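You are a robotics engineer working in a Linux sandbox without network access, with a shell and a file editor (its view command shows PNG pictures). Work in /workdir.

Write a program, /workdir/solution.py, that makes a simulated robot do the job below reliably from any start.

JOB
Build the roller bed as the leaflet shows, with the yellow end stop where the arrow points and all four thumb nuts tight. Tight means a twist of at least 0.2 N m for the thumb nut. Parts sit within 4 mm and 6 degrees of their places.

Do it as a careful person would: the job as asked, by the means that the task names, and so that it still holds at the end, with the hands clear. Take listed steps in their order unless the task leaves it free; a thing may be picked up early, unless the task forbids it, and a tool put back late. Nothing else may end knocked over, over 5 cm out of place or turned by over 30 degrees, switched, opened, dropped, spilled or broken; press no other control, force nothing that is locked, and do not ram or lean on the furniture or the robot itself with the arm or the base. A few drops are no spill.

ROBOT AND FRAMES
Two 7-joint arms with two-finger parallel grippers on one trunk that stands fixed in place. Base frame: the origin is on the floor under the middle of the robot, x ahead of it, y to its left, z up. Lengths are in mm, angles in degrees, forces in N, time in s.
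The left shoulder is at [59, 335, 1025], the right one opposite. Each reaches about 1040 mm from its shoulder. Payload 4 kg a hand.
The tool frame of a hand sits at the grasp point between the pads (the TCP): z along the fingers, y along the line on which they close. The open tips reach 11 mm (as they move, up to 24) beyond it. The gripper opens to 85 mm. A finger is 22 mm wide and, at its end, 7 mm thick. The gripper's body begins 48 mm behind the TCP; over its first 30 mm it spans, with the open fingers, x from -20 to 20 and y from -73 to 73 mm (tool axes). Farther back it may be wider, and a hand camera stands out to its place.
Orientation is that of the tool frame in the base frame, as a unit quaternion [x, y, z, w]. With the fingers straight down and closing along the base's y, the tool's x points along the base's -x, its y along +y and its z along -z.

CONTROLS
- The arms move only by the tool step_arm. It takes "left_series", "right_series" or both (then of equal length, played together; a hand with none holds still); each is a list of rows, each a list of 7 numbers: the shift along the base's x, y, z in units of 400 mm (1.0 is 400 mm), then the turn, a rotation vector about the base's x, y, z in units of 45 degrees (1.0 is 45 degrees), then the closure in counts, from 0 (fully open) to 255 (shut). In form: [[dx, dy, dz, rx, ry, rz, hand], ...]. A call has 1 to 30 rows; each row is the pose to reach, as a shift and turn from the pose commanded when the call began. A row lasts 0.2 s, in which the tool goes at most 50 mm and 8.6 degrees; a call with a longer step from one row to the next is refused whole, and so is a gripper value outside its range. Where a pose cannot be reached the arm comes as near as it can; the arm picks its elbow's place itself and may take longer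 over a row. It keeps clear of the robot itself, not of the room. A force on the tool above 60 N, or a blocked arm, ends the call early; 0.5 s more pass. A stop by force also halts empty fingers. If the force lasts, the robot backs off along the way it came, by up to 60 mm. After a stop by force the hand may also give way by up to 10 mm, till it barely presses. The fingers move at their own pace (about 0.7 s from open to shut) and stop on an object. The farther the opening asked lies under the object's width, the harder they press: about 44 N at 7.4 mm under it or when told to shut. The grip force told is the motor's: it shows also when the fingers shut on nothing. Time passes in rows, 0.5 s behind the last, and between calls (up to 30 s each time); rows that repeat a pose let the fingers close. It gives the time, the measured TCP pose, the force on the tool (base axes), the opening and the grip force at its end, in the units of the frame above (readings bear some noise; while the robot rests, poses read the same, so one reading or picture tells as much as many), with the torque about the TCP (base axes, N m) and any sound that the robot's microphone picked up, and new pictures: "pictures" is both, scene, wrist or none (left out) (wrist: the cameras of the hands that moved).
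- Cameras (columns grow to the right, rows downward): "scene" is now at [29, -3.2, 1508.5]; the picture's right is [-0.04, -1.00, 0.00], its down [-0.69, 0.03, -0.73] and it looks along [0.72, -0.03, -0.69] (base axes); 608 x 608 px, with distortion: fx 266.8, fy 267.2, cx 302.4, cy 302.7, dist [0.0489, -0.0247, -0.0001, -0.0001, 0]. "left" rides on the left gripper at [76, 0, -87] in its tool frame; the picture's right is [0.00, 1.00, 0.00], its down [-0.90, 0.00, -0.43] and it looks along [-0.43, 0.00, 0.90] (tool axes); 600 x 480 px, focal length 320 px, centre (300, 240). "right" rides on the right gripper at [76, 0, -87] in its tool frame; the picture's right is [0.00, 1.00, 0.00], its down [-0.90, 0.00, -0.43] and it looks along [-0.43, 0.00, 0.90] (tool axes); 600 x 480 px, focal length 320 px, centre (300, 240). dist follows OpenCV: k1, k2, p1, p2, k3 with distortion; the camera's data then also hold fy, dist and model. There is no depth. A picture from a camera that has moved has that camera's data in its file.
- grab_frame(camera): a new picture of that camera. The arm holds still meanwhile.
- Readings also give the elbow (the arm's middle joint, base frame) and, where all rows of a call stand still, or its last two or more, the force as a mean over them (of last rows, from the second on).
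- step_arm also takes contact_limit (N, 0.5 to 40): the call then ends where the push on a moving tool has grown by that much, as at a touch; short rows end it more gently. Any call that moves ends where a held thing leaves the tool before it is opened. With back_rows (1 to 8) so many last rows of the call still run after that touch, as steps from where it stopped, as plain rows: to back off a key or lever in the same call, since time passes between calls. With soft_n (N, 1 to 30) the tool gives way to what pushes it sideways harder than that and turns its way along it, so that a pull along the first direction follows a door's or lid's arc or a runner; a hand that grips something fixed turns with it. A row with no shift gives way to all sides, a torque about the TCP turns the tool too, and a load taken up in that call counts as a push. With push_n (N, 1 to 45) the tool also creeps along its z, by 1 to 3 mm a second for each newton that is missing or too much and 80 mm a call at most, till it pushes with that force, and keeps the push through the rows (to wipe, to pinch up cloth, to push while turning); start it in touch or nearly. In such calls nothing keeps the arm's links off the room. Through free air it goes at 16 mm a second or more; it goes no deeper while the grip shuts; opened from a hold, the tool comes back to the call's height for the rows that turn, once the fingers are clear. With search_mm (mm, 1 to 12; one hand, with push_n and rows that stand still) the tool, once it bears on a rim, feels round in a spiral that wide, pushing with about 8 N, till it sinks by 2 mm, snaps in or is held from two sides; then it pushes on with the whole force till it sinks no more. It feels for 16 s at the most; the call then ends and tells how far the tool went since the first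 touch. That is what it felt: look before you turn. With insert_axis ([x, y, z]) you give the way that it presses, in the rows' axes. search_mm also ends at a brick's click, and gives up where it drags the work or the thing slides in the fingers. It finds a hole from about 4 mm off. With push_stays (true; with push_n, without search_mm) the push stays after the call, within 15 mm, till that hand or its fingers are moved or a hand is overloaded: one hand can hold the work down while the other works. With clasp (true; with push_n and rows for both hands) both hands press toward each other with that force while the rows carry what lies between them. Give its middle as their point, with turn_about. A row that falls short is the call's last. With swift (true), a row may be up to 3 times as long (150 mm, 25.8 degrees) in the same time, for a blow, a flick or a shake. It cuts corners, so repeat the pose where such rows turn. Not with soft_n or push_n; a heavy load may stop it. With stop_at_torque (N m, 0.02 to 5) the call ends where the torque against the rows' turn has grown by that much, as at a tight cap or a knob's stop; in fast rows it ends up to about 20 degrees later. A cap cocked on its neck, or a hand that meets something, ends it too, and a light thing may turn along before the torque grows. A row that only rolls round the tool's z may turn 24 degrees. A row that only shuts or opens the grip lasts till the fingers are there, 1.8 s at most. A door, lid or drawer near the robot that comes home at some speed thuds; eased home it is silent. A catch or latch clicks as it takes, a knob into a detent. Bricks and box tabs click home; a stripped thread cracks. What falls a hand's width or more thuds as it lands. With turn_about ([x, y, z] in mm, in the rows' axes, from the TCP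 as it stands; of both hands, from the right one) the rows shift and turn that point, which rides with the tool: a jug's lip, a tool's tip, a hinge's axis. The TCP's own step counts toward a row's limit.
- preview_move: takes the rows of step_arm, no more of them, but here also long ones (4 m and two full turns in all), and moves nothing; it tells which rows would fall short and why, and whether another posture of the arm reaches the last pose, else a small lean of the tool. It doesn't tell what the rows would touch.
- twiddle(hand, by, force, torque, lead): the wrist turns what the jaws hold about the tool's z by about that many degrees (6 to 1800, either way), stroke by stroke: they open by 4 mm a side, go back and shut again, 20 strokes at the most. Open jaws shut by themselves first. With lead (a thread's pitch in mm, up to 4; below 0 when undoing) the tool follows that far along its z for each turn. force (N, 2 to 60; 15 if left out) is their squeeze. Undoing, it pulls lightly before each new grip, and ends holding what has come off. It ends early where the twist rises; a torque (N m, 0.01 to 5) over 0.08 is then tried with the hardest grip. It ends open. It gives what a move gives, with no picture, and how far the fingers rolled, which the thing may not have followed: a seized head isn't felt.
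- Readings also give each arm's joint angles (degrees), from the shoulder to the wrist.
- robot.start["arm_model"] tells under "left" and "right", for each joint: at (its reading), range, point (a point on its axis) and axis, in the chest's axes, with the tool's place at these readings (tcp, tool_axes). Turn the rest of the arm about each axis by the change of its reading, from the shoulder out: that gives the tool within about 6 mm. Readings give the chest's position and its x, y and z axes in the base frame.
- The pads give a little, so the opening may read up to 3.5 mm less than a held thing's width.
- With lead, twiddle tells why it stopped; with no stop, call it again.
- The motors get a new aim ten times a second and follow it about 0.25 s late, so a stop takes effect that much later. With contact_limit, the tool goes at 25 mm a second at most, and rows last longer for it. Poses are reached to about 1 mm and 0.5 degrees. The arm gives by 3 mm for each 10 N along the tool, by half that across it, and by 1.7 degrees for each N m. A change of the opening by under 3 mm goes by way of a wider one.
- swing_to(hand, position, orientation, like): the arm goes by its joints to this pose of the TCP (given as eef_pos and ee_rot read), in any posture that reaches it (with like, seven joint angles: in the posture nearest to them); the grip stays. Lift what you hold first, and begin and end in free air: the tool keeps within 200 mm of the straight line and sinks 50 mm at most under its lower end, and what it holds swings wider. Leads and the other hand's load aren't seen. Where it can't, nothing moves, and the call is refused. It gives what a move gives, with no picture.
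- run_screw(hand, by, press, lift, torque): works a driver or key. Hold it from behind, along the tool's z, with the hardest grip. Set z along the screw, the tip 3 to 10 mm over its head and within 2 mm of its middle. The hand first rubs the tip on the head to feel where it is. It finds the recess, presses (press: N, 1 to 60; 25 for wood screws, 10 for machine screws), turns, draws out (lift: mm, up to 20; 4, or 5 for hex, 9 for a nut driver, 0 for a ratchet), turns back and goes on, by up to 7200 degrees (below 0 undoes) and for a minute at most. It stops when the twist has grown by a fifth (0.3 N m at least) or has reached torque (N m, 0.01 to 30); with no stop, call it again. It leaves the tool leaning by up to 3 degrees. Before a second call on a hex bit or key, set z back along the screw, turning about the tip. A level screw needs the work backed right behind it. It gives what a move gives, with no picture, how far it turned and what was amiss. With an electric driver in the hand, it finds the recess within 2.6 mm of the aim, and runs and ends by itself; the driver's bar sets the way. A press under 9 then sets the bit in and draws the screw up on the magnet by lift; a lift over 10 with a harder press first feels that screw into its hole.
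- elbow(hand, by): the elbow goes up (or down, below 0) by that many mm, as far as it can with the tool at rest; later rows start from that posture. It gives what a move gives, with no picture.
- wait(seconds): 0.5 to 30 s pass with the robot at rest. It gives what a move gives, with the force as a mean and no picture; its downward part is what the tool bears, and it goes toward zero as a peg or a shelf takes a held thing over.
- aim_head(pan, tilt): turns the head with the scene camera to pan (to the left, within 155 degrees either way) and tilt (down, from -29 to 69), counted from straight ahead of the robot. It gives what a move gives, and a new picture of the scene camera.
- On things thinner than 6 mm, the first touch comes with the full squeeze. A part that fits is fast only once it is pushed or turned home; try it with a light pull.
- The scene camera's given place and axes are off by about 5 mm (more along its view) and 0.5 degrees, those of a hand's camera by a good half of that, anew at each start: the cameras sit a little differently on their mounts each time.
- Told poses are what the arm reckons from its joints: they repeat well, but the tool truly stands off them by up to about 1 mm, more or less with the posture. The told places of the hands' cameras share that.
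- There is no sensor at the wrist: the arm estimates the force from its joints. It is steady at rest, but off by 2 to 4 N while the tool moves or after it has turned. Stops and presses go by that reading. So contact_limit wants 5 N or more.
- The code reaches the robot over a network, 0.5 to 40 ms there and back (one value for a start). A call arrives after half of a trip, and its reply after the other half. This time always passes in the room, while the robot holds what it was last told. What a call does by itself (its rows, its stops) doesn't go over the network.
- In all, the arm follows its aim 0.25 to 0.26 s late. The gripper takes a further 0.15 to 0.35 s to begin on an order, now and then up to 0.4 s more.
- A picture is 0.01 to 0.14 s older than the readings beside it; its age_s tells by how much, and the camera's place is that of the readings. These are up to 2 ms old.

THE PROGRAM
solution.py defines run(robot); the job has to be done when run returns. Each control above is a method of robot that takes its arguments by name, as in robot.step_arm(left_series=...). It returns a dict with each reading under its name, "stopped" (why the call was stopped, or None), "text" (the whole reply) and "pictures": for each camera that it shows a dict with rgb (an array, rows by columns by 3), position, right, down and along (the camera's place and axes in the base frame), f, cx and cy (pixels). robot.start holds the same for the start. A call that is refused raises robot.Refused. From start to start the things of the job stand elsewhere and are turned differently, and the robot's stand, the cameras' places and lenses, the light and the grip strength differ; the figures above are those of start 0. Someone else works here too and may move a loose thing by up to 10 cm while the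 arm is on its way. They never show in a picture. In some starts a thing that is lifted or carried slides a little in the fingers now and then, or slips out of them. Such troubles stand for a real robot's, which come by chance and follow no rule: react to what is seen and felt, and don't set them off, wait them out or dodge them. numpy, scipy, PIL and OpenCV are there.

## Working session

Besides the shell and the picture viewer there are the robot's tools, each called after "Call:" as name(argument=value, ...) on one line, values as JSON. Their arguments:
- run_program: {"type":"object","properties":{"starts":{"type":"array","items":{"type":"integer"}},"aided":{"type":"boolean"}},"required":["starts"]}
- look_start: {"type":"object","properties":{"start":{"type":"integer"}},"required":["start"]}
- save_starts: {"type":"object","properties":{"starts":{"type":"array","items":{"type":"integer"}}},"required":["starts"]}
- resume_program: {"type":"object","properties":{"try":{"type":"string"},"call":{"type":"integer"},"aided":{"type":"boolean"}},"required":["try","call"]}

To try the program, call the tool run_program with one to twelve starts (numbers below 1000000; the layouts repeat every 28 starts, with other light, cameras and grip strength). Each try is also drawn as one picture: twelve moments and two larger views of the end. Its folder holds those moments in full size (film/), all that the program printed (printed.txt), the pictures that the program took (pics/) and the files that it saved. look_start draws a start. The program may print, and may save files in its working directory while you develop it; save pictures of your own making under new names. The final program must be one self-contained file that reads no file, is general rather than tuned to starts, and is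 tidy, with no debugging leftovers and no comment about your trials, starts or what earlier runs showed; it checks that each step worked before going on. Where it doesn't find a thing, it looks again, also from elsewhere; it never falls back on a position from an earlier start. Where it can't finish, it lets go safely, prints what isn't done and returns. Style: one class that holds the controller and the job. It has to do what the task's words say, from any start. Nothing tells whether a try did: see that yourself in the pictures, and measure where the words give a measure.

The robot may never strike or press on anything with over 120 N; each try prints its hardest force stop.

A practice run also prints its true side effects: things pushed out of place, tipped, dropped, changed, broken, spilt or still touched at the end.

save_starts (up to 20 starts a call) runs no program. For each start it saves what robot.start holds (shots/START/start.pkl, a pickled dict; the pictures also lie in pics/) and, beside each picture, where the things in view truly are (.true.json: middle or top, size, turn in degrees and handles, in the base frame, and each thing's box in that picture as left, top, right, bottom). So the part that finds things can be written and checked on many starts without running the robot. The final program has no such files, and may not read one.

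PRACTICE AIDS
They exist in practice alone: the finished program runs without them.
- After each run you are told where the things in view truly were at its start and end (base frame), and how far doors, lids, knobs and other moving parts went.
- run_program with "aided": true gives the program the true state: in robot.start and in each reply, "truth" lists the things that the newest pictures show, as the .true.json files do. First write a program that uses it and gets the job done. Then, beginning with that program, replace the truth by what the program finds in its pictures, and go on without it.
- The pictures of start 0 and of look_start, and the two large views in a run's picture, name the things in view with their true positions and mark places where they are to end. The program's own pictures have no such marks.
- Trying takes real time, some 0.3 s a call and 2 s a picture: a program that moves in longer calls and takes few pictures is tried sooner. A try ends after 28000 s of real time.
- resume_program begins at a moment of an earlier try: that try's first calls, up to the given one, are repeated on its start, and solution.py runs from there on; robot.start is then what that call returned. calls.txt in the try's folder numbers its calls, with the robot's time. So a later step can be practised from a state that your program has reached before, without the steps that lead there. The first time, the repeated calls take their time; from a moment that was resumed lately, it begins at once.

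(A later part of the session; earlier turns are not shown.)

```bash
cd /workdir && cat src/b_vision.py
```

```text
class RollerBedBuilder:
    def __init__(self, robot):
        self.robot = robot
        self.reading = robot.start
        self.aim = {hand: self.measured(hand) for hand in HANDS}
        self.opening = dict.fromkeys(HANDS, 85.0)
        self.held = dict.fromkeys(HANDS)
        self.mounts = {hand: SimpleNamespace(pose=np.eye(4)) for hand in HANDS}
        self.parts = []      # the base, with all that is built onto it, and the loose parts
        self.base = None
        self.vacated = []    # poses from which parts were taken
        self.open_slots = {name: list(KINDS[name].slots) for name in KINDS if name != "base"}

    # ------------------------------------------------------------ measuring in pictures

    def view_of(self, hand, picture):
        camera = pose(*picture["position"])
        camera[:3, :3] = Rotation.from_matrix(np.c_[picture["right"], picture["down"], picture["along"]]).as_matrix()
        image = cv2.GaussianBlur((np.asarray(picture["rgb"], np.float32) / 255) ** 0.7, (0, 0), 0.7)
        red, green, blue = np.log(image + 0.02).transpose(2, 0, 1)
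        tints = {"red": np.minimum(red + blue - 2 * green - 0.15, red - blue) / 0.2,
                 "yellow": (2 * green - red - blue - 0.05) / 0.15, "blue": (blue - red - 0.25) / 0.15}
        return SimpleNamespace(
            pose=camera, mount=self.mounts[hand], tool=camera @ inv(CAMERA), opening=self.reading[hand + "_width"],
            image=image, tints={name: cv2.dilate(np.clip(tint, 0, 1), None) for name, tint in tints.items()},
            grain=np.median(norm(np.diff(image, axis=1), axis=2)), focal=picture["f"],
            centre=np.array([picture["cx"], picture["cy"]]) - 0.5)

    def look(self, hand):
        view = self.view_of(hand, self.robot.grab_frame(camera=hand)["pictures"][hand])
        if self.held[hand]:
            self.held[hand].pose = view.tool @ self.held[hand].grip
        return view

    @staticmethod
    def pixels(view, points):
        seen = carry(inv(view.pose @ view.mount.pose), points)
        return (seen[..., :2] / np.maximum(seen[..., 2:], 1) * view.focal + view.centre).astype(np.float32)

    def others(self, part):
        return [other for other in self.parts if other is not part]

    def in_sight(self, view, part, points):
        """Which of these points of a part are in the picture, with nothing in front of them."""
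        points = carry(part.pose, points)
        inside = (abs(self.pixels(view, points) - view.centre) < view.centre - 5).all(1)
        solids = [p.model.solids @ inv(p.pose) for p in [part] + self.others(part)]
        solids.append((gripper_solids(view.opening) - [0, 0, 0, 1.5]) @ inv(view.tool))
        inside[inside] = ~hidden(points[inside], (view.pose @ view.mount.pose)[:3, 3], np.vstack(solids))
        return inside

    def visible_edges(self, view, part):
        eye = (inv(part.pose) @ view.pose @ view.mount.pose)[:3, 3]
        return part.model.edges[self.in_sight(view, part, outline(part.model.edges, eye))]

    def match(self, view, part, edges, reach):
        """Looks across each edge sample for the edge in the picture, within reach pixels.

        Gives how far off it lies, how clear it is (0 to 1), and how a step of the part and a step
        of the camera would move the sample."""
        placed = inv(view.pose @ view.mount.pose) @ part.pose
        points = outline(edges, inv(placed)[:3, 3])
        seen = carry(placed, points)
        plane = np.cross(seen, edges[:, 3:6] @ placed[:3, :3].T)
        plane /= norm(plane[:, :2], axis=1, keepdims=True) + 1e-9
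        across = plane[:, None, None, :2]
        steps = np.arange(-reach - 1, reach + 1.01, 0.5)
        grid = (self.pixels(view, carry(part.pose, points))[:, None, None] + steps[:, None, None] * across
                + np.array([[-1], [0], [1]]) * across[..., ::-1] * [1, -1])
        profile = cv2.remap(view.image, grid.reshape(len(edges), -1, 2).astype(np.float32), None, cv2.INTER_LINEAR,
                            borderMode=cv2.BORDER_REPLICATE).reshape(len(edges), -1, 3, 3).mean(2)
        slope = norm(profile[:, 2:] - profile[:, :-2], axis=2)
        before, middle, after, steps = slope[:, :-2], slope[:, 1:-1], slope[:, 2:], steps[2:-2]
        peaks = middle * (middle >= before) * (middle > after)
        best = np.arange(len(edges)), (np.sqrt(peaks) * np.exp(-(steps / reach) ** 2)).argmax(1)
        bend = np.minimum(before[best] - 2 * middle[best] + after[best], -1e-6)
        miss = steps[best[1]] + np.clip(0.25 * (before[best] - after[best]) / bend, -0.5, 0.5)
        pull = plane * view.focal / seen[:, 2:]
        part_pull = pull @ placed[:3, :3]
        return SimpleNamespace(miss=miss, clear=np.clip((peaks[best] - 0.003 - view.grain) / 0.025, 0, 1),
                               by_part=np.c_[part_pull, np.radians(np.cross(points, part_pull))],
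                               by_camera=-np.c_[pull, np.radians(np.cross(seen, pull))])

    def fit(self, views, loose, reaches=(6, 4, 3, 2, 2)):
        """Adjusts the poses of parts, camera mounts or views till the parts' edges meet those in the pictures.

        loose pairs each of these things with how far its pose may be off."""
        column = {id(thing): slice(6 * i, 6 * i + 6) for i, (thing, _) in enumerate(loose)}
        first = [thing.pose for thing, _ in loose]
        stiffness = np.concatenate([slack for _, slack in loose]) ** -2.0
        sightings = [(view, part, self.visible_edges(view, part))
                     for view in views for part, _ in loose if hasattr(part, "model")]
        for reach in reaches:
            normal = np.diag(stiffness)
            drive = stiffness * np.concatenate([offset(thing.pose, was) for (thing, _), was in zip(loose, first)])
            for view, part, edges in sightings:
                if len(edges) < 5:
                    continue
                found = self.match(view, part, edges, reach)
                weight = found.clear / (1 + (found.miss / (0.25 * reach)) ** 2) * 5 / reach ** 2
                effect = np.zeros((len(edges), len(drive)))
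                effect[:, column[id(part)]] = found.by_part
                for thing in (view, view.mount):
                    if id(thing) in column:
                        effect[:, column[id(thing)]] = found.by_camera
                normal += effect.T @ (effect * weight[:, None])
                drive += effect.T @ (weight * found.miss)
            step = np.linalg.solve(normal, drive)
            for thing, _ in loose:
                thing.pose = thing.pose @ nudge(step[column[id(thing)]])

    def agreement(self, view, part):
        """How well the picture bears out a part's pose, 0 to 1: by its lengthwise edges, its other edges and its colour."""
        edges = self.visible_edges(view, part)
        if len(edges) < 10:
            return 0.0
        found = self.match(view, part, edges, 2)
        met = (abs(found.miss) < 1.2) * np.minimum(2 * found.clear, 1)
        lengthwise = abs(edges[:, 3]) > 0.8
        score = np.sqrt(np.prod([met[group].sum() / (group.sum() + 1) for group in (lengthwise, ~lengthwise)]))
        if part.model.colour:
            spots = self.pixels(view, carry(part.pose, part.model.paint))
            tint = cv2.remap(view.tints[part.model.colour], spots[None], None, cv2.INTER_LINEAR)
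            score *= min(1.0, 0.4 + 2 * tint.mean())
        return score

    # ------------------------------------------------------------ finding parts

    def likely_poses(self, view, name, model, resting, middle, span, count):
        """Where, within span of a middle, the outline of a part that rests so best matches the picture."""
        cell, bins = 2.0, 12
        above = carry(inv(resting), np.array([0, 0, 1e5]))
        points, along = outline(model.edges, above), model.edges[:, 3:6] @ resting[:3, :3].T
        keep = ~hidden(points, above, model.solids) & (abs(along[:, 2]) < 0.5)
        lengthwise = abs(model.edges[keep, 3]) > 0.8
        weights = 0.5 / np.where(lengthwise, lengthwise.sum(), (~lengthwise).sum())
        bearings = np.degrees(np.arctan2(along[keep, 1], along[keep, 0]))
        points = carry(resting, points[keep])
        size = norm(points[:, :2], axis=1).max()
        rim, inner = int(size / cell) + 2, int(span / cell)
        axis = np.arange(-inner - rim, inner + rim + 1) * cell

        def from_above(image, height):
            grid = np.stack(np.broadcast_arrays(middle[0] + axis[:, None], middle[1] + axis, height), -1)
            return cv2.remap(image, self.pixels(view, grid), None, cv2.INTER_LINEAR, borderMode=cv2.BORDER_REPLICATE)

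        def edge_maps(height):
            flat = from_above(view.image, height)
            by_x, by_y = cv2.Sobel(flat, -1, 0, 1, scale=0.125), cv2.Sobel(flat, -1, 1, 0, scale=0.125)
            slopes = [norm(by_y * np.cos(a) - by_x * np.sin(a), axis=2)
                      for a in np.linspace(0, np.pi, bins, endpoint=False, dtype=np.float32)]
            return [cv2.dilate(np.clip((slopes[i] - 2 * slopes[i - bins // 2] - 0.004) / 0.03, 0, 1), None)
                    for i in range(bins)]

        def gather(maps, places, yaw, shares):
            total = np.zeros((2 * inner + 1,) * 2, np.float32)
            cells = np.rint(carry(pose(yaw=yaw), places)[:, :2] / cell).astype(int) + rim
            for image, (i, j), share in zip(maps, cells, shares):
                total += float(share) * image[i:i + len(total), j:j + len(total)]
            return total

        levels = np.round(points[:, 2] / 4)
        answers = {level: edge_maps(points[levels == level, 2].mean()) for level in set(levels)}
        paint = carry(resting, model.paint)
        tint = cv2.dilate(from_above(view.tints[model.colour], paint[:, 2].mean()), None) if model.colour else None
        best, best_yaw = np.zeros((2, 2 * inner + 1, 2 * inner + 1), np.float32)
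        for yaw in np.arange(0, 180 if 180 in KINDS[name].turns else 360, np.degrees(2.5 * cell / size)):
            ways = np.rint((bearings + yaw) / 180 * bins).astype(int) % bins
            score = gather([answers[level][way] for level, way in zip(levels, ways)], points, yaw, weights)
            if model.colour:
                score *= 0.5 + gather([tint] * len(paint), paint, yaw, [0.5 / len(paint)] * len(paint))
            best_yaw[score > best] = yaw
            np.maximum(best, score, out=best)
        best = cv2.GaussianBlur(best, (0, 0), 0.6)
        for _ in range(count):
            i, j = np.unravel_index(best.argmax(), best.shape)
            yield pose(middle[0] + axis[rim + i], middle[1] + axis[rim + j], 0, best_yaw[i, j]) @ resting
            best[max(i - 4, 0):i + 5, max(j - 4, 0):j + 5] = 0

    def mind_notches(self, view, part):
        """Turns the pose of a rail round if the picture shows the notches on its other side."""
        if part.name != "rail":
            return
        spots = np.array([[x + dx, s * 7.0, RAIL] for s in SIGNS for x in NOTCHES for dx in (-13, 0, 13)])
        colours = cv2.remap(view.image, self.pixels(view, carry(part.pose, spots))[None], None, cv2.INTER_LINEAR)
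        before, notch, after = colours.reshape(2, 6, 3, 3).transpose(2, 0, 1, 3)
        shown = self.in_sight(view, part, spots).reshape(2, 6, 3).all((0, 2))
        open_side, closed_side = norm(before + after - 2 * notch, axis=2) @ shown
        self.note("notches", round(open_side, 2), round(closed_side, 2), shown.sum())
        if closed_side > open_side:
            part.pose = part.pose @ pose(yaw=180)

    def overlaps(self, part):
        """Whether a part would take up room that a known one has."""
        points = carry(part.pose, part.model.edges[:, :3])
        solids = np.vstack([other.model.solids @ inv(other.pose) for other in self.others(part)] + [NOWHERE])
        return np.mean(distances(points, solids) < 4) > 0.3

    def search(self, views, name, middles, span):
        """Adds missing parts of a kind that the pictures show within span of the middles."""
        model, found = KINDS[name].model, []
        for view, middle in zip(views, middles):
            for guess in self.likely_poses(view, name, model, pose(z=TABLE + KINDS[name].rest), middle, span, 6):
                for yaw in (0,) if 180 in KINDS[name].turns else (0, 180):
                    part = SimpleNamespace(name=name, model=model, pose=guess @ pose(yaw=yaw))
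                    self.fit([view], [(part, LYING * [1, 1, 8, 1, 1, 1])], (4, 3, 3, 2, 2))
                    self.mind_notches(view, part)
                    found.append((self.agreement(view, part), part))
                    part.pose[2, 3] = guess[2, 3]
        for score, part in sorted(found, key=lambda entry: -entry[0]):
            if score > 0.55 and not self.overlaps(part):
                self.note("search", name, round(score, 2), part.pose[:3, 3].round(1), round(heading(part.pose), 1), self.missing(name))
                if self.missing(name):
                    self.parts.append(part)

    def loose(self, name):
        return [part for part in self.parts if part.name == name]

    def missing(self, name):
        return (1 if name == "base" else len(self.open_slots[name])) - len(self.loose(name))

    def survey(self):
        """Finds the parts from the hands' lookouts, and gives the pictures."""
        views = [self.look(hand) for hand in HANDS]
        for name in ("base", "nut", "stop", "keeper", "rail", "roller"):
            if self.missing(name):
                self.search(views, name, [view.pose[:2, 3] + [170, 0] for view in views], 270)
        return views

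    def calibrate(self, views):
        """Finds how the cameras sit on the hands, from the parts seen from above and from two sides."""
        self.base = self.loose("base")[0]
        parts = [(part, LYING * [1, 1, 0.2, 0.2, 0.2, 1]) for part in self.parts]
        mounts = [(mount, MOUNT) for mount in self.mounts.values()]
        self.fit(views, parts + mounts, (6, 6, 4, 3, 2))
        for yaw in (-70, 70):
            views += self.side_views(yaw)
            self.fit(views, parts + mounts + [(view, TOLD) for view in views], (8, 6, 4, 3, 2, 2))
            self.note("mounts", *[offset(np.eye(4), m.pose).round(2) for m in self.mounts.values()])

    def side_views(self, yaw):
        self.move({hand: tool_pose(650, self.base.pose[1, 3] + side * 155, TABLE + 150, yaw)
                   for hand, side in HANDS.items()})
        return [self.look(hand) for hand in HANDS]

    def measure(self, view, part, slack, reaches=(5, 4, 3, 2, 2)):
        """Fits one part to a picture; if the picture doesn't bear it out, the part keeps its pose."""
        was = part.pose
        self.fit([view], [(part, slack)], reaches)
        score = self.agreement(view, part)
        self.note("measure", part.name, round(score, 2), offset(was, part.pose).round(2), view=view, part=part)
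        if score < 0.5:
            part.pose = was
        return score >= 0.5
```

```bash
cd /workdir && cat src/c_job.py src/dev.py src/script.py mk.sh lg show.py dv.py
```

```text
    # ------------------------------------------------------------ moving

    def measured(self, hand):
        tool = pose(*self.reading[hand + "_eef_pos"])
        tool[:3, :3] = Rotation.from_quat(self.reading[hand + "_ee_rot"]).as_matrix()
        return tool

    def row(self, hand, goal):
        start = self.aim[hand]
        turn = Rotation.from_matrix(goal[:3, :3] @ start[:3, :3].T).as_rotvec(degrees=True)
        closure = np.clip(255 * (1 - self.opening[hand] / 85.3), 0, 255)
        return np.r_[(goal - start)[:3, 3] / 400, turn / 45, closure].tolist()

    def move(self, goals, pace=45.0, **stops):
        """Takes hands straight to their goals, pace mm a row at most. Tells whether nothing stopped them."""
        starts = {hand: figures(self.aim[hand]) for hand in goals}
        ways = {hand: figures(goals[hand]) - starts[hand] for hand in goals}
        count = int(max(max(norm(way[:3]) / pace, norm(way[3:]) / 7.5) for way in ways.values())) + 1
        shares = np.minimum(np.arange(1, count + 2) / count, 1)
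        for first in range(0, len(shares), 30):
            series = {}
            for hand in goals:
                track = [pose(*starts[hand] + share * ways[hand]) for share in shares[first:first + 30]]
                series[hand + "_series"] = [self.row(hand, step) for step in track]
                self.aim[hand] = track[-1]
            self.reading = self.robot.step_arm(**series, **stops)
            self.note("move", hands=list(goals))
            if self.reading["stopped"]:
                self.aim.update({hand: self.measured(hand) for hand in goals})
                return False
        return True

    def glide(self, hand, goal):
        """A move through free air, where the arm should end as aimed."""
        for _ in range(2):
            if not self.move({hand: goal}, 35.0 if self.held[hand] else 45.0):
                raise RuntimeError(f"the {hand} hand was stopped: {self.reading['stopped']}")
            error = offset(goal, self.measured(hand))
            if norm(error[:3]) < 1.8 and norm(error[3:]) < 0.8:
                return
            self.aim[hand] = self.measured(hand)

    def safe_height(self, hand):
        """The lowest TCP height at which the hand and what it holds pass over everything."""
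        part = self.held[hand]
        top = max(carry(other.pose, other.model.edges[:, :3])[:, 2].max() for other in self.others(part))
        if not part:
            return top + 50
        return top + 18 + self.aim[hand][2, 3] - carry(self.aim[hand] @ part.grip, part.model.edges[:, :3])[:, 2].min()

    def travel(self, hand, goal):
        """Up, across and down; a held part is drawn toward the robot before it is turned."""
        level, start = self.safe_height(hand), self.aim[hand]
        if start[2, 3] < level - 1:
            self.glide(hand, raised(start, level - start[2, 3]))
        if self.held[hand] and start[0, 3] > goal[0, 3] + 40 and abs(heading(start) - heading(goal)) > 30:
            self.glide(hand, pose(goal[0, 3] - start[0, 3]) @ self.aim[hand])
        if goal[2, 3] < level - 1:
            self.glide(hand, raised(goal, level - goal[2, 3]))
        self.glide(hand, goal)

    def set_opening(self, hands, opening):
        self.opening.update(dict.fromkeys(hands, opening))
        self.reading = self.robot.step_arm(**{hand + "_series": [self.row(hand, self.aim[hand])] for hand in hands})
        self.note("grip", hands=hands)

    @staticmethod
    def lookout(hand):
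        """From here a hand's camera sees its half of the table."""
        return tool_pose(530, 270 * HANDS[hand] - 20, TABLE + 370, lean=27)

    def unfold(self, hand):
        """Swings an arm to its lookout, with the elbow up and the wrist mid-range."""
        goal = self.lookout(hand)
        self.reading = self.robot.swing_to(hand=hand, position=goal[:3, 3].tolist(), like=[5, 10, 0, 90, 0, 55, 0],
                                           orientation=Rotation.from_matrix(goal[:3, :3]).as_quat().tolist())
        self.aim[hand] = self.measured(hand) if self.reading["stopped"] else goal

    def make_way(self, hand):
        """Parks the other arm to the side."""
        other, = HANDS.keys() - {hand}
        parked = tool_pose(520, 430 * HANDS[other], TABLE + 260, lean=10)
        if norm(offset(self.aim[other], parked)) > 10:
            self.travel(other, parked)

    # ------------------------------------------------------------ choosing hand and grasp

    @staticmethod
    def stretch(hand, tool):
        """From the shoulder to the wrist."""
        return tool[:3, 3] - WRIST * tool[:3, 2] - SHOULDER * [1, HANDS[hand], 1]

    def strain(self, hand, tool):
        """How awkward a pose is for an arm; from 1000 on it is out of the question."""
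        stretch = self.stretch(hand, tool)
        length, outward = norm(stretch), heading(tool) * HANDS[hand]
        if length > FULL_REACH or abs(outward) > 125 or tool[1, 3] * HANDS[hand] < -180:
            return 1000.0
        slope = np.arcsin(stretch[2] / length) - np.arccos((length ** 2 + FOREARM ** 2 - UPPER_ARM ** 2) / (2 * length * FOREARM))
        forearm = np.r_[np.cos(slope) * stretch[:2] / norm(stretch[:2]), np.sin(slope)]
        wrist_bend = np.degrees(np.arccos(forearm @ tool[:3, 2]))
        return (max(length - EASY_REACH, 0) + 2 * max(25 - wrist_bend, 0) + max(outward - 45, 0)
                + 0.01 * length + 0.05 * abs(outward))

    @staticmethod
    def grasps(name):
        """Tool poses in the frame of a part, each with how much less it is liked than the best."""
        spec, bite = KINDS[name], 8.0
        for yaw, (i, shift), (j, lean), (k, floor) in product(
                {*spec.turns, 180}, enumerate(spec.shifts), enumerate(spec.leans), enumerate(spec.floors)):
            height = floor + bite * np.cos(np.radians(lean)) + 11 * np.sin(np.radians(lean))
            grasp = pose(yaw=yaw) @ tool_pose(shift, 0, height, lean=lean) @ pose(z=bite - fingertip(spec.width))
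            yield grasp, 8 * i + 3 * j + 8 * k

    def plan(self, parts, places):
        """The easiest way to bring one of these parts, all of a kind, to one of these places."""
        name = parts[0].name
        fingers = gripper_solids(KINDS[name].width + 16)
        around = []
        for part in parts:
            points = np.vstack([carry(other.pose, other.model.edges[:, :3]) for other in self.others(part)])
            around.append(np.vstack([points[norm(points - part.pose[:3, 3], axis=1) < 130], [0, 0, 0]]))
        goals = [(index, place @ pose(yaw=yaw)) for index, place in enumerate(places) for yaw in KINDS[name].turns]
        best = SimpleNamespace(cost=1000.0, hand=None)
        for hand, (grasp, dislike) in product(HANDS, self.grasps(name)):
            puts = [self.strain(hand, raised(goal @ grasp, 50)) for _, goal in goals]
            for part, points in zip(parts, around):
                tool = part.pose @ grasp
                cost = dislike + min(puts) + self.strain(hand, raised(tool, 0.7 * LOOK))
                if cost < best.cost:
                    cost += 25 * max(4 - distances(carry(inv(tool), points), fingers).min(), 0)
                if cost < best.cost:
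                    index, goal = goals[np.argmin(puts)]
                    best = SimpleNamespace(cost=cost, hand=hand, part=part, grasp=grasp, index=index, goal=goal)
        if not best.hand:
            raise RuntimeError(f"no hand can bring a {name} to its place")
        self.note("plan", name, best.hand, round(best.cost), figures(best.part.pose @ best.grasp).round(), figures(best.goal @ best.grasp).round())
        return best

    # ------------------------------------------------------------ taking and placing

    def pick(self, hand, part, grasp):
        width = KINDS[part.name].width
        self.make_way(hand)
        self.opening[hand] = 60.0
        self.travel(hand, raised(part.pose @ grasp, LOOK))
        view, expected = self.look(hand), part.pose
        if not self.measure(view, part, LYING):
            self.parts = self.others(part)
            raise RuntimeError(f"the {part.name} isn't where it was")
        self.mind_notches(view, part)
        if abs(offset(expected, part.pose)[5]) > 90:
            raise RuntimeError(f"the {part.name} lies the other way round")
        self.opening[hand] = width + 16.0
        self.glide(hand, raised(part.pose @ grasp, 35))
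        if not self.move({hand: part.pose @ grasp}, 5.0, contact_limit=12):
            raise RuntimeError(f"the fingers met something on their way to the {part.name}")
        self.set_opening([hand], 0.0)
        if not -3.5 < self.reading[hand + "_width"] - width < 2:
            raise RuntimeError(f"the fingers didn't close on the {part.name}")
        self.held[hand], part.grip = part, inv(grasp)
        self.vacated.append(part.pose)

    def measure_held(self, view, hand):
        part = self.held[hand]
        if not self.measure(view, part, HELD, (12, 8, 5, 3, 2, 2)):
            raise RuntimeError(f"the {part.name} isn't in the fingers as it was taken")
        part.grip = inv(view.tool) @ part.pose

    def misfit(self, part, slot):
        """How far the two ends of a part are from where a slot has them, in the slot's axes."""
        ends = np.outer(SIGNS, [part.model.edges[:, 0].max(), 0, 0])
        return carry(inv(self.base.pose @ slot) @ part.pose, ends) - ends

    def line_up(self, hand, slot):
        """Moves the hand till one picture shows the held part at this pose relative to the base."""
        part = self.held[hand]
        for _ in range(4):
            view = self.look(hand)
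            self.measure_held(view, hand)
            if not self.measure(view, self.base, LYING, (8, 6, 4, 3, 2, 2)):
                raise RuntimeError("the base isn't where it was")
            misfit = self.misfit(part, slot)
            self.note("misfit", misfit.round(2).ravel())
            if abs(misfit[:, :2]).max() < 0.45 and abs(misfit[:, 2]).max() < 1.5:
                return
            self.move({hand: self.base.pose @ slot @ inv(part.pose) @ self.aim[hand]}, 5.0)

    def lower(self, hand, slot, depth):
        """Lowers the held part gently. Tells whether it went along, to this height over its slot."""
        part = self.held[hand]
        self.move({hand: raised(self.aim[hand], depth - self.misfit(part, slot)[:, 2].mean())}, 4.0, contact_limit=12)
        self.measure_held(self.look(hand), hand)
        self.note("lower", depth, self.misfit(part, slot).round(2).ravel())
        return self.misfit(part, slot)[:, 2].max() < depth + 3

    def release(self, hand):
        part, self.held[hand] = self.held[hand], None
        self.set_opening([hand], KINDS[part.name].width + 9.0)
        self.glide(hand, raised(self.aim[hand], 40))

    def seat(self, hand, slot):
        part = self.held[hand]
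        hover = KINDS[part.name].hover
        self.travel(hand, raised(self.base.pose @ slot, hover) @ inv(part.grip))
        for aside in ((0, 0), (0, 0), (0, 0.8), (0, -0.8), (0.8, 0), (-0.8, 0)):
            self.line_up(hand, raised(slot @ pose(*aside), hover))
            if self.lower(hand, slot, hover - 13) and self.lower(hand, slot, -0.5):
                return self.release(hand)
            self.move({hand: raised(self.aim[hand], hover - self.misfit(part, slot)[:, 2].min())}, 8.0)
        raise RuntimeError(f"the {part.name} doesn't go into its place")

    def check_seated(self, hand, part, slot):
        """Looks at a part that has been let go; once it is seen in its slot, it counts as a piece of the base."""
        self.opening[hand] = 60.0
        self.glide(hand, raised(self.aim[hand], 50))
        view = self.look(hand)
        self.measure(view, self.base, LYING)
        part.pose = self.base.pose @ slot
        if not self.measure(view, part, np.array([3, 3, 3, 0.3, 1, 1])) or abs(self.misfit(part, slot)).max() > 3:
            raise RuntimeError(f"the {part.name} doesn't sit in its place")
        self.note("seated", self.misfit(part, slot).round(2).ravel())
        self.add_to_base(part, slot)

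    def add_to_base(self, part, slot):
        edges = part.model.edges
        edges = np.c_[carry(slot, edges[:, :3]), edges[:, 3:6] @ slot[:3, :3].T, edges[:, 6]]
        self.base.model = shape([self.base.model.edges] + [edges] * (part.name != "roller"),
                                [*self.base.model.solids, *part.model.solids @ inv(slot)])
        self.parts = self.others(part)

    def install(self, name):
        """Brings one part of a kind to an open slot."""
        slots = self.open_slots[name]
        job = self.plan(self.loose(name), [self.base.pose @ slot for slot in slots])
        slot = inv(self.base.pose) @ job.goal
        self.pick(job.hand, job.part, job.grasp)
        self.seat(job.hand, slot)
        self.check_seated(job.hand, job.part, slot)
        del slots[job.index]

    def set_aside(self, part, keep_free):
        """Puts a part down where another one has lain, clear of these solids and of all other parts."""
        solids = np.vstack([keep_free] + [other.model.solids @ inv(other.pose) for other in self.others(part)])
        places = [pose(*place[:2, 3], TABLE, heading(place)) @ pose(x, y)
                  for place, x, y in product(self.vacated, (0, 50, -50), (0, 12, -12))]
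        room = [distances(carry(place, part.model.edges[:, :3]), solids).min() for place in places]
        job = self.plan([part], [place for place, gap in zip(places, room) if gap >= min(max(room), 25)])
        self.pick(job.hand, part, job.grasp)
        self.travel(job.hand, raised(job.goal, 20) @ inv(part.grip))
        self.measure_held(self.look(job.hand), job.hand)
        self.move({job.hand: raised(job.goal, -0.5) @ inv(part.grip)}, 4.0, contact_limit=10)
        part.pose = job.goal
        self.release(job.hand)

    # ------------------------------------------------------------ bringing the far studs within reach

    def stud_reach(self, base_pose):
        """How far an arm must stretch to work upright over the worst stud."""
        studs = carry(base_pose, np.array([(x, y, STUD_TOP + 45) for x, y in STUDS]))
        return max(min(norm(self.stretch(hand, tool_pose(*stud))) for hand in HANDS) for stud in studs)

    def plan_slide(self):
        """The shortest slide of the base that brings all studs within reach, and the parts that are in its way."""
        now, options = self.base.pose, []
        skew = heading(now) % 180 - 90
        for aside, share in product((0, 12, -12, 25, -25), (0.5, 1)):
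            goal = pose(0, aside) @ now @ pose(yaw=-share * skew)
            while self.stud_reach(goal) > EASY_REACH + 5:
                goal = pose(-3) @ goal
            swept = np.vstack([KINDS["base"].model.solids @ inv(now @ nudge(done * offset(now, goal)))
                               for done in (0.25, 0.5, 0.75, 1)])
            gaps = [(distances(carry(part.pose, part.model.edges[:, :3]), swept).min(), part)
                    for part in self.others(self.base)]
            cost = norm((goal - now)[:2, 3]) + sum(150 if gap < 6 else 2 * max(20 - gap, 0) for gap, _ in gaps)
            options.append((cost, goal, swept, [part for gap, part in gaps if gap < 6]))
        return min(options, key=lambda option: option[0])[1:]

    def slide_base(self):
        """Draws the base toward the robot by its two near studs."""
        goal, swept, in_the_way = self.plan_slide()
        self.note("slide", self.base.pose[:3, 3].round(), goal[:3, 3].round(), round(heading(goal)), [p.name for p in in_the_way])
        for part in in_the_way:
            self.set_aside(part, swept)
        near = sorted(STUDS, key=lambda stud: (self.base.pose @ pose(*stud))[0, 3])[:2]
        near.sort(key=lambda stud: -(self.base.pose @ pose(*stud))[1, 3])
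        yaw = -np.copysign(90, heading(self.base.pose))
        grasps = {hand: tool_pose(*stud, STUD_TOP - 11 + fingertip(6), yaw) for hand, stud in zip(HANDS, near)}
        for hand in sorted(HANDS, key=lambda hand: self.aim[hand][2, 3]):
            self.opening[hand] = 24.0
            self.travel(hand, raised(self.base.pose @ grasps[hand], 70))
        if not all([self.measure(self.look(hand), self.base, LYING) for hand in HANDS]):
            raise RuntimeError("the base isn't where it was")
        self.move({hand: raised(self.base.pose @ grasps[hand], 20) for hand in HANDS})
        if not self.move({hand: self.base.pose @ grasps[hand] for hand in HANDS}, 5.0, contact_limit=12):
            raise RuntimeError("the fingers met something on their way to the studs")
        self.set_opening(HANDS, 0.0)
        if not all(4 < self.reading[hand + "_width"] < 8 for hand in HANDS):
            raise RuntimeError("the fingers didn't close on the studs")
        before = np.array([self.measured(hand)[:3, 3] for hand in HANDS])
        self.move({hand: pose(-3) @ goal @ grasps[hand] for hand in HANDS}, 5.0)
        after = np.array([self.measured(hand)[:3, 3] for hand in HANDS])
        turn = np.diff([np.degrees(np.arctan2(*-np.diff(grips, axis=0)[0, :2] * [-1, 1])) for grips in (before, after)])[0]
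        self.base.pose = pose(*after.mean(0)[:2], 0, turn) @ pose(*-before.mean(0)[:2]) @ self.base.pose
        self.set_opening(HANDS, 24.0)
        self.move({hand: raised(self.aim[hand], 90) for hand in HANDS})
        if not all([self.measure(self.look(hand), self.base, LYING, (10, 8, 6, 4, 3, 2)) for hand in HANDS]):
            raise RuntimeError("the base isn't where it was slid")

    # ------------------------------------------------------------ the job

    def prepare(self):
        for hand in HANDS:
            self.unfold(hand)
        self.reading = self.robot.wait(seconds=0.5)
        self.calibrate(self.survey())


import pickle, traceback, os, time
np.set_printoptions(precision=2, suppress=True, linewidth=200)
class Counter:
    def __init__(s, robot, n=0): s.r = robot; s.n = n; s.start = robot.start; s.Refused = robot.Refused; s.last = None
    def __getattr__(s, k):
        f = getattr(s.r, k)
        def g(**a):
            s.n += 1; s.last = f(**a)
            if k in ('twiddle',): LOG.write(f'{s.n} {k} {a} -> {s.last["text"][:600]}\n')
            return s.last
        return g
class Dev(RollerBedBuilder):
    def note(s, *a, hands=(), view=None, part=None):
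        l = s.reading; x = ''
        for h in hands:
            x += f" | {h[0]} {figures(s.aim[h]).round(1)[:5]} e{(figures(s.measured(h))-figures(s.aim[h])).round(1)} F{l[h+'_contact_force']} T{l[h+'_wrist_torque']} w{l[h+'_width']} J{[round(j) for j in l[h+'_joint angles']]}"
        if hands and l['stopped']: x += ' STOP ' + str(l['stopped'])
        if hands and 'sound' in l['text'].lower(): x += ' SOUND ' + ' '.join(t for t in l['text'].split('\n') if 'sound' in t.lower())
        LOG.write(f"{s.robot.n} t{l['clock']:.0f} " + ' '.join(map(str, a)) + x + '\n'); LOG.flush()
        if view is not None: s.shots.setdefault(view.n, []).append(pickle.dumps((part.name, part.pose, a)))
    def look(s, hand):
        v = super().look(hand); v.n = s.robot.n
        pic = s.robot.last['pictures'][hand]
        pickle.dump(dict(pic=pic, hand=hand, truth=s.robot.last.get('truth'), state=s.state()), open(f'v{v.n:04d}.pkl', 'wb'))
        return v
    def state(s): return {k: v for k, v in s.__dict__.items() if k not in ('robot', 'shots')} | {'reading': {k: v for k, v in s.reading.items() if k != 'pictures'}}
    def checkpoint(s, name):
        s.note('CHECKPOINT', name); pickle.dump(s.state(), open(f'c{s.robot.n:04d}.pkl', 'wb'))
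def run(robot):
    global LOG
    LOG = open('log.txt', 'w'); t0 = time.time()
    j = Dev(Counter(robot, RESUME[1] if RESUME else 0)); j.shots = {}
    if RESUME:
        j.__dict__.update(pickle.load(open(f'/workdir/runs/{RESUME[0]}/c{RESUME[1]:04d}.pkl', 'rb')))
    try: script(j)
    except Exception: LOG.write(traceback.format_exc()); print(traceback.format_exc()[-300:])
    LOG.write(f'real {time.time()-t0:.0f}\n'); LOG.close()
RESUME=None
def script(j):
    j.prepare(); j.checkpoint('prepared')
    slots=j.open_slots['rail']
    job=j.plan(j.loose('rail'),[j.base.pose@s for s in slots]); slot=inv(j.base.pose)@job.goal; h=job.hand; part=job.part
    j.pick(h,part,job.grasp)
    j.travel(h,raised(j.base.pose@slot,50)@inv(part.grip))
    def state(tag):
        v=j.look(h); j.measure_held(v,h); j.measure(v,j.base,LYING); m=j.misfit(part,slot)
        j.note('EXP',tag,m.round(2).ravel(),'F',j.reading[h+'_contact_force'],'T',j.reading[h+'_wrist_torque'],'STOP' if j.reading['stopped'] else ''); return m
    def helix(drop,radius,per,n,**kw):
        a=j.aim[h]; rows=[]
        for k in range(1,n+1):
            r=radius if k<n else 0
            g=pose(r*np.cos(k*2*np.pi/per),r*np.sin(k*2*np.pi/per),-drop*k/n)@a; rows.append(j.row(h,g))
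        j.reading=j.robot.step_arm(**{h+'_series':rows+[rows[-1]]},**kw); j.aim[h]=j.measured(h) if j.reading['stopped'] else g
    mode=MODE(j)
    for dx,dy,yaw in ((0,0,0),(1,0,0),(0,1,0),(0,-1,0),(0,0,.35),(-1,0,0),(0,1.7,0),(0,0,-.6),(0,-2.4,0)):
        j.line_up(h,raised(slot@pose(dx,dy,0,yaw),50))
        m=state(f'--- {dx} {dy} {yaw}')
        j.move({h:raised(j.aim[h],38-m[:,2].mean())},4,contact_limit=10); m=state('top')
        if m[:,2].max()<41:
            if mode==0: j.move({h:raised(j.aim[h],24-m[:,2].mean())},2,contact_limit=10)
            elif mode==1:
                j.move({h:raised(j.aim[h],31-m[:,2].mean())},2,contact_limit=10); helix(7,1.2,5,16)
            elif mode==2:
                j.move({h:raised(j.aim[h],31-m[:,2].mean())},2,contact_limit=10); helix(7,2.,6,19)
            m=state('step')
        j.move({h:pose(*j.aim[h][:2,3],j.aim[h][2,3]+50-m[:,2].min())@pose(*-j.aim[h][:3,3])@j.aim[h]},6,contact_limit=20)
def MODE(j): return {684:0,692:1,735:2}.get(min((684,692,735),key=lambda x:abs(x-j.base.pose[0,3])))
cd /workdir; cat src/a_models.py src/b_vision.py src/c_job.py src/dev.py src/script.py > solution.py; python3 -c "import ast;ast.parse(open('solution.py').read())"
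#!/bin/bash
# lg run from to [pattern]
awk -v a=$2 -v b=$3 '$1+0>=a && $1+0<=b && $2 ~ /^t/' runs/$1/log.txt | grep -v -e search -e notches | grep -E "${4:-.}" | sed -E 's/ J\[[^]]*\]//g; s/ T\[[^]]*\]//g; s/  */ /g; s/\[ /[/g; s/stopped in row/row/; s/; the commanded pose is now the measured one//' | cut -c1-${W:-170}
from dv import *
# show.py cols scale run:n ...
ims=[]; cols=int(sys.argv[1]); sc=float(sys.argv[2])
for a in sys.argv[3:]:
    if ':' in a: run,a=a.split(':')
    j,v,d=load(run,int(a)); h=d['hand']
    if j.held[h]: j.fit([v],[(j.held[h],HELD)],(12,8,5,3,2,2))
    if j.base: j.fit([v],[(j.base,LYING)])
    im=draw(j,v,j.parts,sc); cv2.putText(im,f'{run} {a}',(4,20),0,.6,(0,255,0)); ims.append(im)
while len(ims)%cols: ims.append(ims[0]*0)
cv2.imwrite('pics/m.png',np.vstack([np.hstack(ims[i:i+cols]) for i in range(0,len(ims),cols)]))
import pickle,sys,time
exec(open('/workdir/src/a_models.py').read()); exec(open('/workdir/src/b_vision.py').read()+open('/workdir/src/c_job.py').read())
from vis import L
from lay import things
np.set_printoptions(precision=2,suppress=True,linewidth=160)
NAMES={'roller bed base':'base','notched rail':'rail','keeper strip':'keeper','roller':'roller','end stop':'stop','thumb nut':'nut'}
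def draw(job,view,parts,scale=2,grip=True):
    im=cv2.resize((np.clip(view.image,0,1)*255).astype(np.uint8)[:,:,::-1],None,fx=scale,fy=scale,interpolation=cv2.INTER_CUBIC)
    for part in parts:
        e=job.visible_edges(view,part)
        if len(e)<1: continue
        m=job.match(view,part,e,2)
        eye=(inv(part.pose)@view.pose@view.mount.pose)[:3,3]
        uv=job.pixels(view,carry(part.pose,outline(e,eye)))
        for q,o,c in zip(uv,m.miss,m.clear):
            cv2.circle(im,tuple((((q+.5)*scale-.5)*16).astype(int)),16,(0,255,0) if c>.3 and abs(o)<.7 else (0,200,255) if c>.3 and abs(o)<1.2 else (0,0,255),-1,cv2.LINE_AA,4)
    return im
class Off(RollerBedBuilder):
    def __init__(s): pass
    def note(s,*a,**k):
        if s.loud: print(*a)
def load(run,n,loud=False):
    d=pickle.load(open(f'/workdir/runs/{run}/v{n:04d}.pkl','rb')); j=Off(); j.__dict__.update(d['state']); j.loud=loud
    return j,j.view_of(d['hand'],d['pic']),d
```

```bash
cd /workdir && W=200 ./lg 011_start28 15 45; python3 show.py 2 1.5 011_start28:22 24 25 27
```

```text
15 t43 move | l [684.2 180.9 808.3 -1.5 -15. ] e[0. -0.3 0.3 -0.1 -0.2 0.1] F[-4.2, 3.1, -3.2] w36.4
16 t46 move | l [684.2 180.9 773.3 -1.5 -15. ] e[0.1 -0.3 -0.3 -0.1 -0.2 0.1] F[0.8, 0.4, 0.7] w36.4
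17 t47 grip | l [684.2 180.9 773.3 -1.5 -15. ] e[0.1 -0.2 -0.1 -0.1 -0.2 0.1] F[1.0, 0.6, 1.5] w20.0
18 t48 move | l [684.2 180.9 840.1 -1.5 -15. ] e[0.1 0. 0.4 -0.1 -0.1 0.1] F[-0.2, 0.8, -1.5] w20.0
19 t49 move | l [609. 180.9 840.1 -1.5 -15. ] e[-0.2 -0.5 0.3 -0. 0.3 0.1] F[2.3, 0.6, -0.9] w20.0
20 t52 move | l [609. -20.1 840.1 -91.2 -15. ] e[0.3 0.2 0.3 0.1 -0.4 0. ] F[3.1, -0.4, 0.4] w20.0
21 t54 move | l [609. -20.1 834.8 -91.2 -15. ] e[-0.1 0.1 -0.3 0.1 0.2 0. ] F[2.3, -1.4, 0.6] w20.0
22 t54 measure rail 0.94 [-0.57 0.37 0.46 -0.02 0.5 0.09]
22 t54 measure base 0.88 [0.25 0.29 -0.64 -0.05 0.01 0.18]
22 t54 misfit [-1.21 -0.22 -1.42 -1.19 -0.02 2.48]
23 t54 move | l [609.2 -20.9 834.2 -91.2 -15.7] e[-0.6 0.1 0.1 0.1 -0.1 -0. ] F[3.1, -1.3, -0.2] w20.0
24 t54 measure rail 0.95 [-0.01 0.01 0.01 -0.01 0.04 -0.02]
24 t54 measure base 0.73 [-0.03 -0.01 -0.21 -0.03 0. -0.11]
24 t54 misfit [0.29 -0.03 1.33 0.29 -0.38 -0.19]
25 t54 measure rail 0.96 [-0. -0. 0.01 -0.01 0.02 -0. ]
25 t54 measure base 0.73 [0.14 -0. 0.1 -0.02 -0. 0.01]
25 t54 EXP --- 0 0 0 [0.12 -0.1 51.13 0.12 -0.37 49.78] F [3.1, -1.3, -0.2] T [0.04, 0.39, -0.03] 
26 t56 move | l [609.2 -20.9 821.7 -91.2 -15.7] e[-0.3 0.2 5.4 -0.1 -0.3 -0. ] F[-1.9, 0.9, -1.2] w20.0 STOP row 5 (left hand): the force on the tool changed by as much as was asked; the commanded pos
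27 t56 measure rail 0.95 [0.02 -0.01 -0.01 -0.01 -0.1 -0.02]
27 t56 measure base 0.72 [0.41 0.56 -0.39 0.02 0.01 0.01]
27 t56 EXP top [-0.22 -0.53 45.04 -0.2 -0.12 41.95] F [-1.9, 0.9, -1.2] T [-0.04, -0.25, -0.02] STOP
28 t58 move | l [608.9 -20.7 835.1 -91.2 -16. ] e[0.5 -0.3 0.6 -0. 0. 0. ] F[-0.5, -0.4, -2.3] w20.0
29 t58 measure rail 0.96 [-0.01 -0. 0.02 -0.01 0.02 0. ]
29 t58 measure base 0.73 [0.08 -0.07 -0.19 0.01 0. -0.1 ]
29 t58 misfit [-0.79 -0.03 4. -0.78 -0.06 1.02]
30 t59 move | l [608.9 -21.8 832.7 -91.2 -15.5] e[0.7 -0.2 0.2 0. 0. 0.1] F[1.4, -0.1, -1.6] w20.0
31 t59 measure rail 0.95 [0.02 -0.02 -0.01 -0.01 -0.08 -0.01]
31 t59 measure base 0.72 [0.12 -0.16 -0.47 0.02 0.02 0.1 ]
31 t59 misfit [-0.35 -0.14 0.36 -0.35 0.44 -0.36]
32 t59 measure rail 0.95 [-0. -0. 0. -0.01 -0. 0. ]
32 t59 measure base 0.72 [-0. 0.12 -0.02 0.04 0.01 -0.06]
32 t59 EXP --- 1 0 0 [0.63 -0.13 50.57 0.63 0.1 49.77] F [1.4, -0.1, -1.6] T [0.11, 0.15, -0.06] 
33 t60 move | l [608.9 -21.8 820.5 -91.2 -15.5] e[0.7 -0.9 8.4 -0.1 -0.6 0.2] F[-0.3, -0.4, 0.6] w20.0 STOP row 5 (left hand): the force on the tool changed by as much as was asked; the commanded pose
34 t60 measure rail 0.95 [0.08 -0.01 0.04 -0.01 -0.14 0. ]
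34 t60 measure base 0.77 [0.12 0.38 -0.13 0.05 0.01 0.04]
34 t60 EXP top [1.33 -0.41 48.45 1.36 0.33 44.48] F [-0.3, -0.4, 0.6] T [-0.11, -0.03, -0.02] STOP
35 t61 move | l [609.6 -22.7 834.4 -91.3 -16. ] e[0.6 0.2 -0.5 0. 0. 0. ] F[-0.3, 0.7, -3.2] w20.0
36 t61 measure rail 0.95 [-0. -0.01 0.02 -0.01 -0.02 0. ]
36 t61 measure base 0.71 [0.18 0.09 -0.3 0.05 0.03 0.04]
36 t61 misfit [0.85 -1.04 4.06 0.88 -0.09 -0.17]
37 t62 move | l [610.1 -22.3 832.5 -91.2 -15.2] e[0.2 0.3 -0.6 -0.1 0.2 -0.1] F[-0.9, 1.0, -2.1] w20.0
38 t62 measure rail 0.95 [-0.01 0. -0.02 -0.01 -0.02 0. ]
38 t62 measure base 0.68 [0.27 0.36 -0.39 0.05 0.04 0.06]
38 t62 misfit [-0.26 -1.16 -0.08 -0.26 0.03 0.02]
39 t64 move | l [610.6 -22.5 832.6 -91. -15.3] e[0.5 0.2 -0.2 0.1 0.2 -0. ] F[-0.7, 1.3, -1.5] w20.0
40 t64 measure rail 0.94 [0. -0.01 0. -0.01 0. 0. ]
40 t64 measure base 0.67 [-0.49 -0.54 0.66 0.02 -0.05 -0.24]
40 t64 misfit [0.83 2.6 -0.07 0.84 -0.35 0.35]
41 t64 move | l [609.5 -21.6 832.4 -91.6 -15.3] e[0.7 -0.6 -0.5 0.2 0.3 -0.3] F[-1.1, 0.1, -1.8] w20.0
42 t64 measure rail 0.95 [-0. -0. -0. -0.01 0. -0. ]
42 t64 measure base 0.68 [0.38 0.11 -0.5 0.03 0.04 0.28]
42 t64 misfit [-0.24 -0.98 -0.14 -0.23 0.33 0.13]
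43 t66 move | l [609.7 -21.8 832.4 -91.4 -15.4] e[0.5 -0.4 -0. -0. 0.3 0.1] F[-0.5, -0.4, -2.9] w20.0
44 t66 measure rail 0.95 [-0. -0. -0. -0.01 0.02 0. ]
44 t66 measure base 0.64 [0.05 0.02 0.17 0.01 0. -0.05]
44 t66 EXP --- 0 1 0 [-0.02 0.57 50.33 -0.01 1.59 50.49] F [-0.5, -0.4, -2.9] T [-0.04, -0.12, 0.15] 
45 t67 move | l [609.7 -21.8 820. -91.4 -15.4] e[0.9 -0.3 9. -0.1 -0.5 0. ] F[-0.3, 1.6, 1.8] w20.0 STOP row 4 (left hand): the force on the tool changed by as much as was asked; the commanded pose no
```

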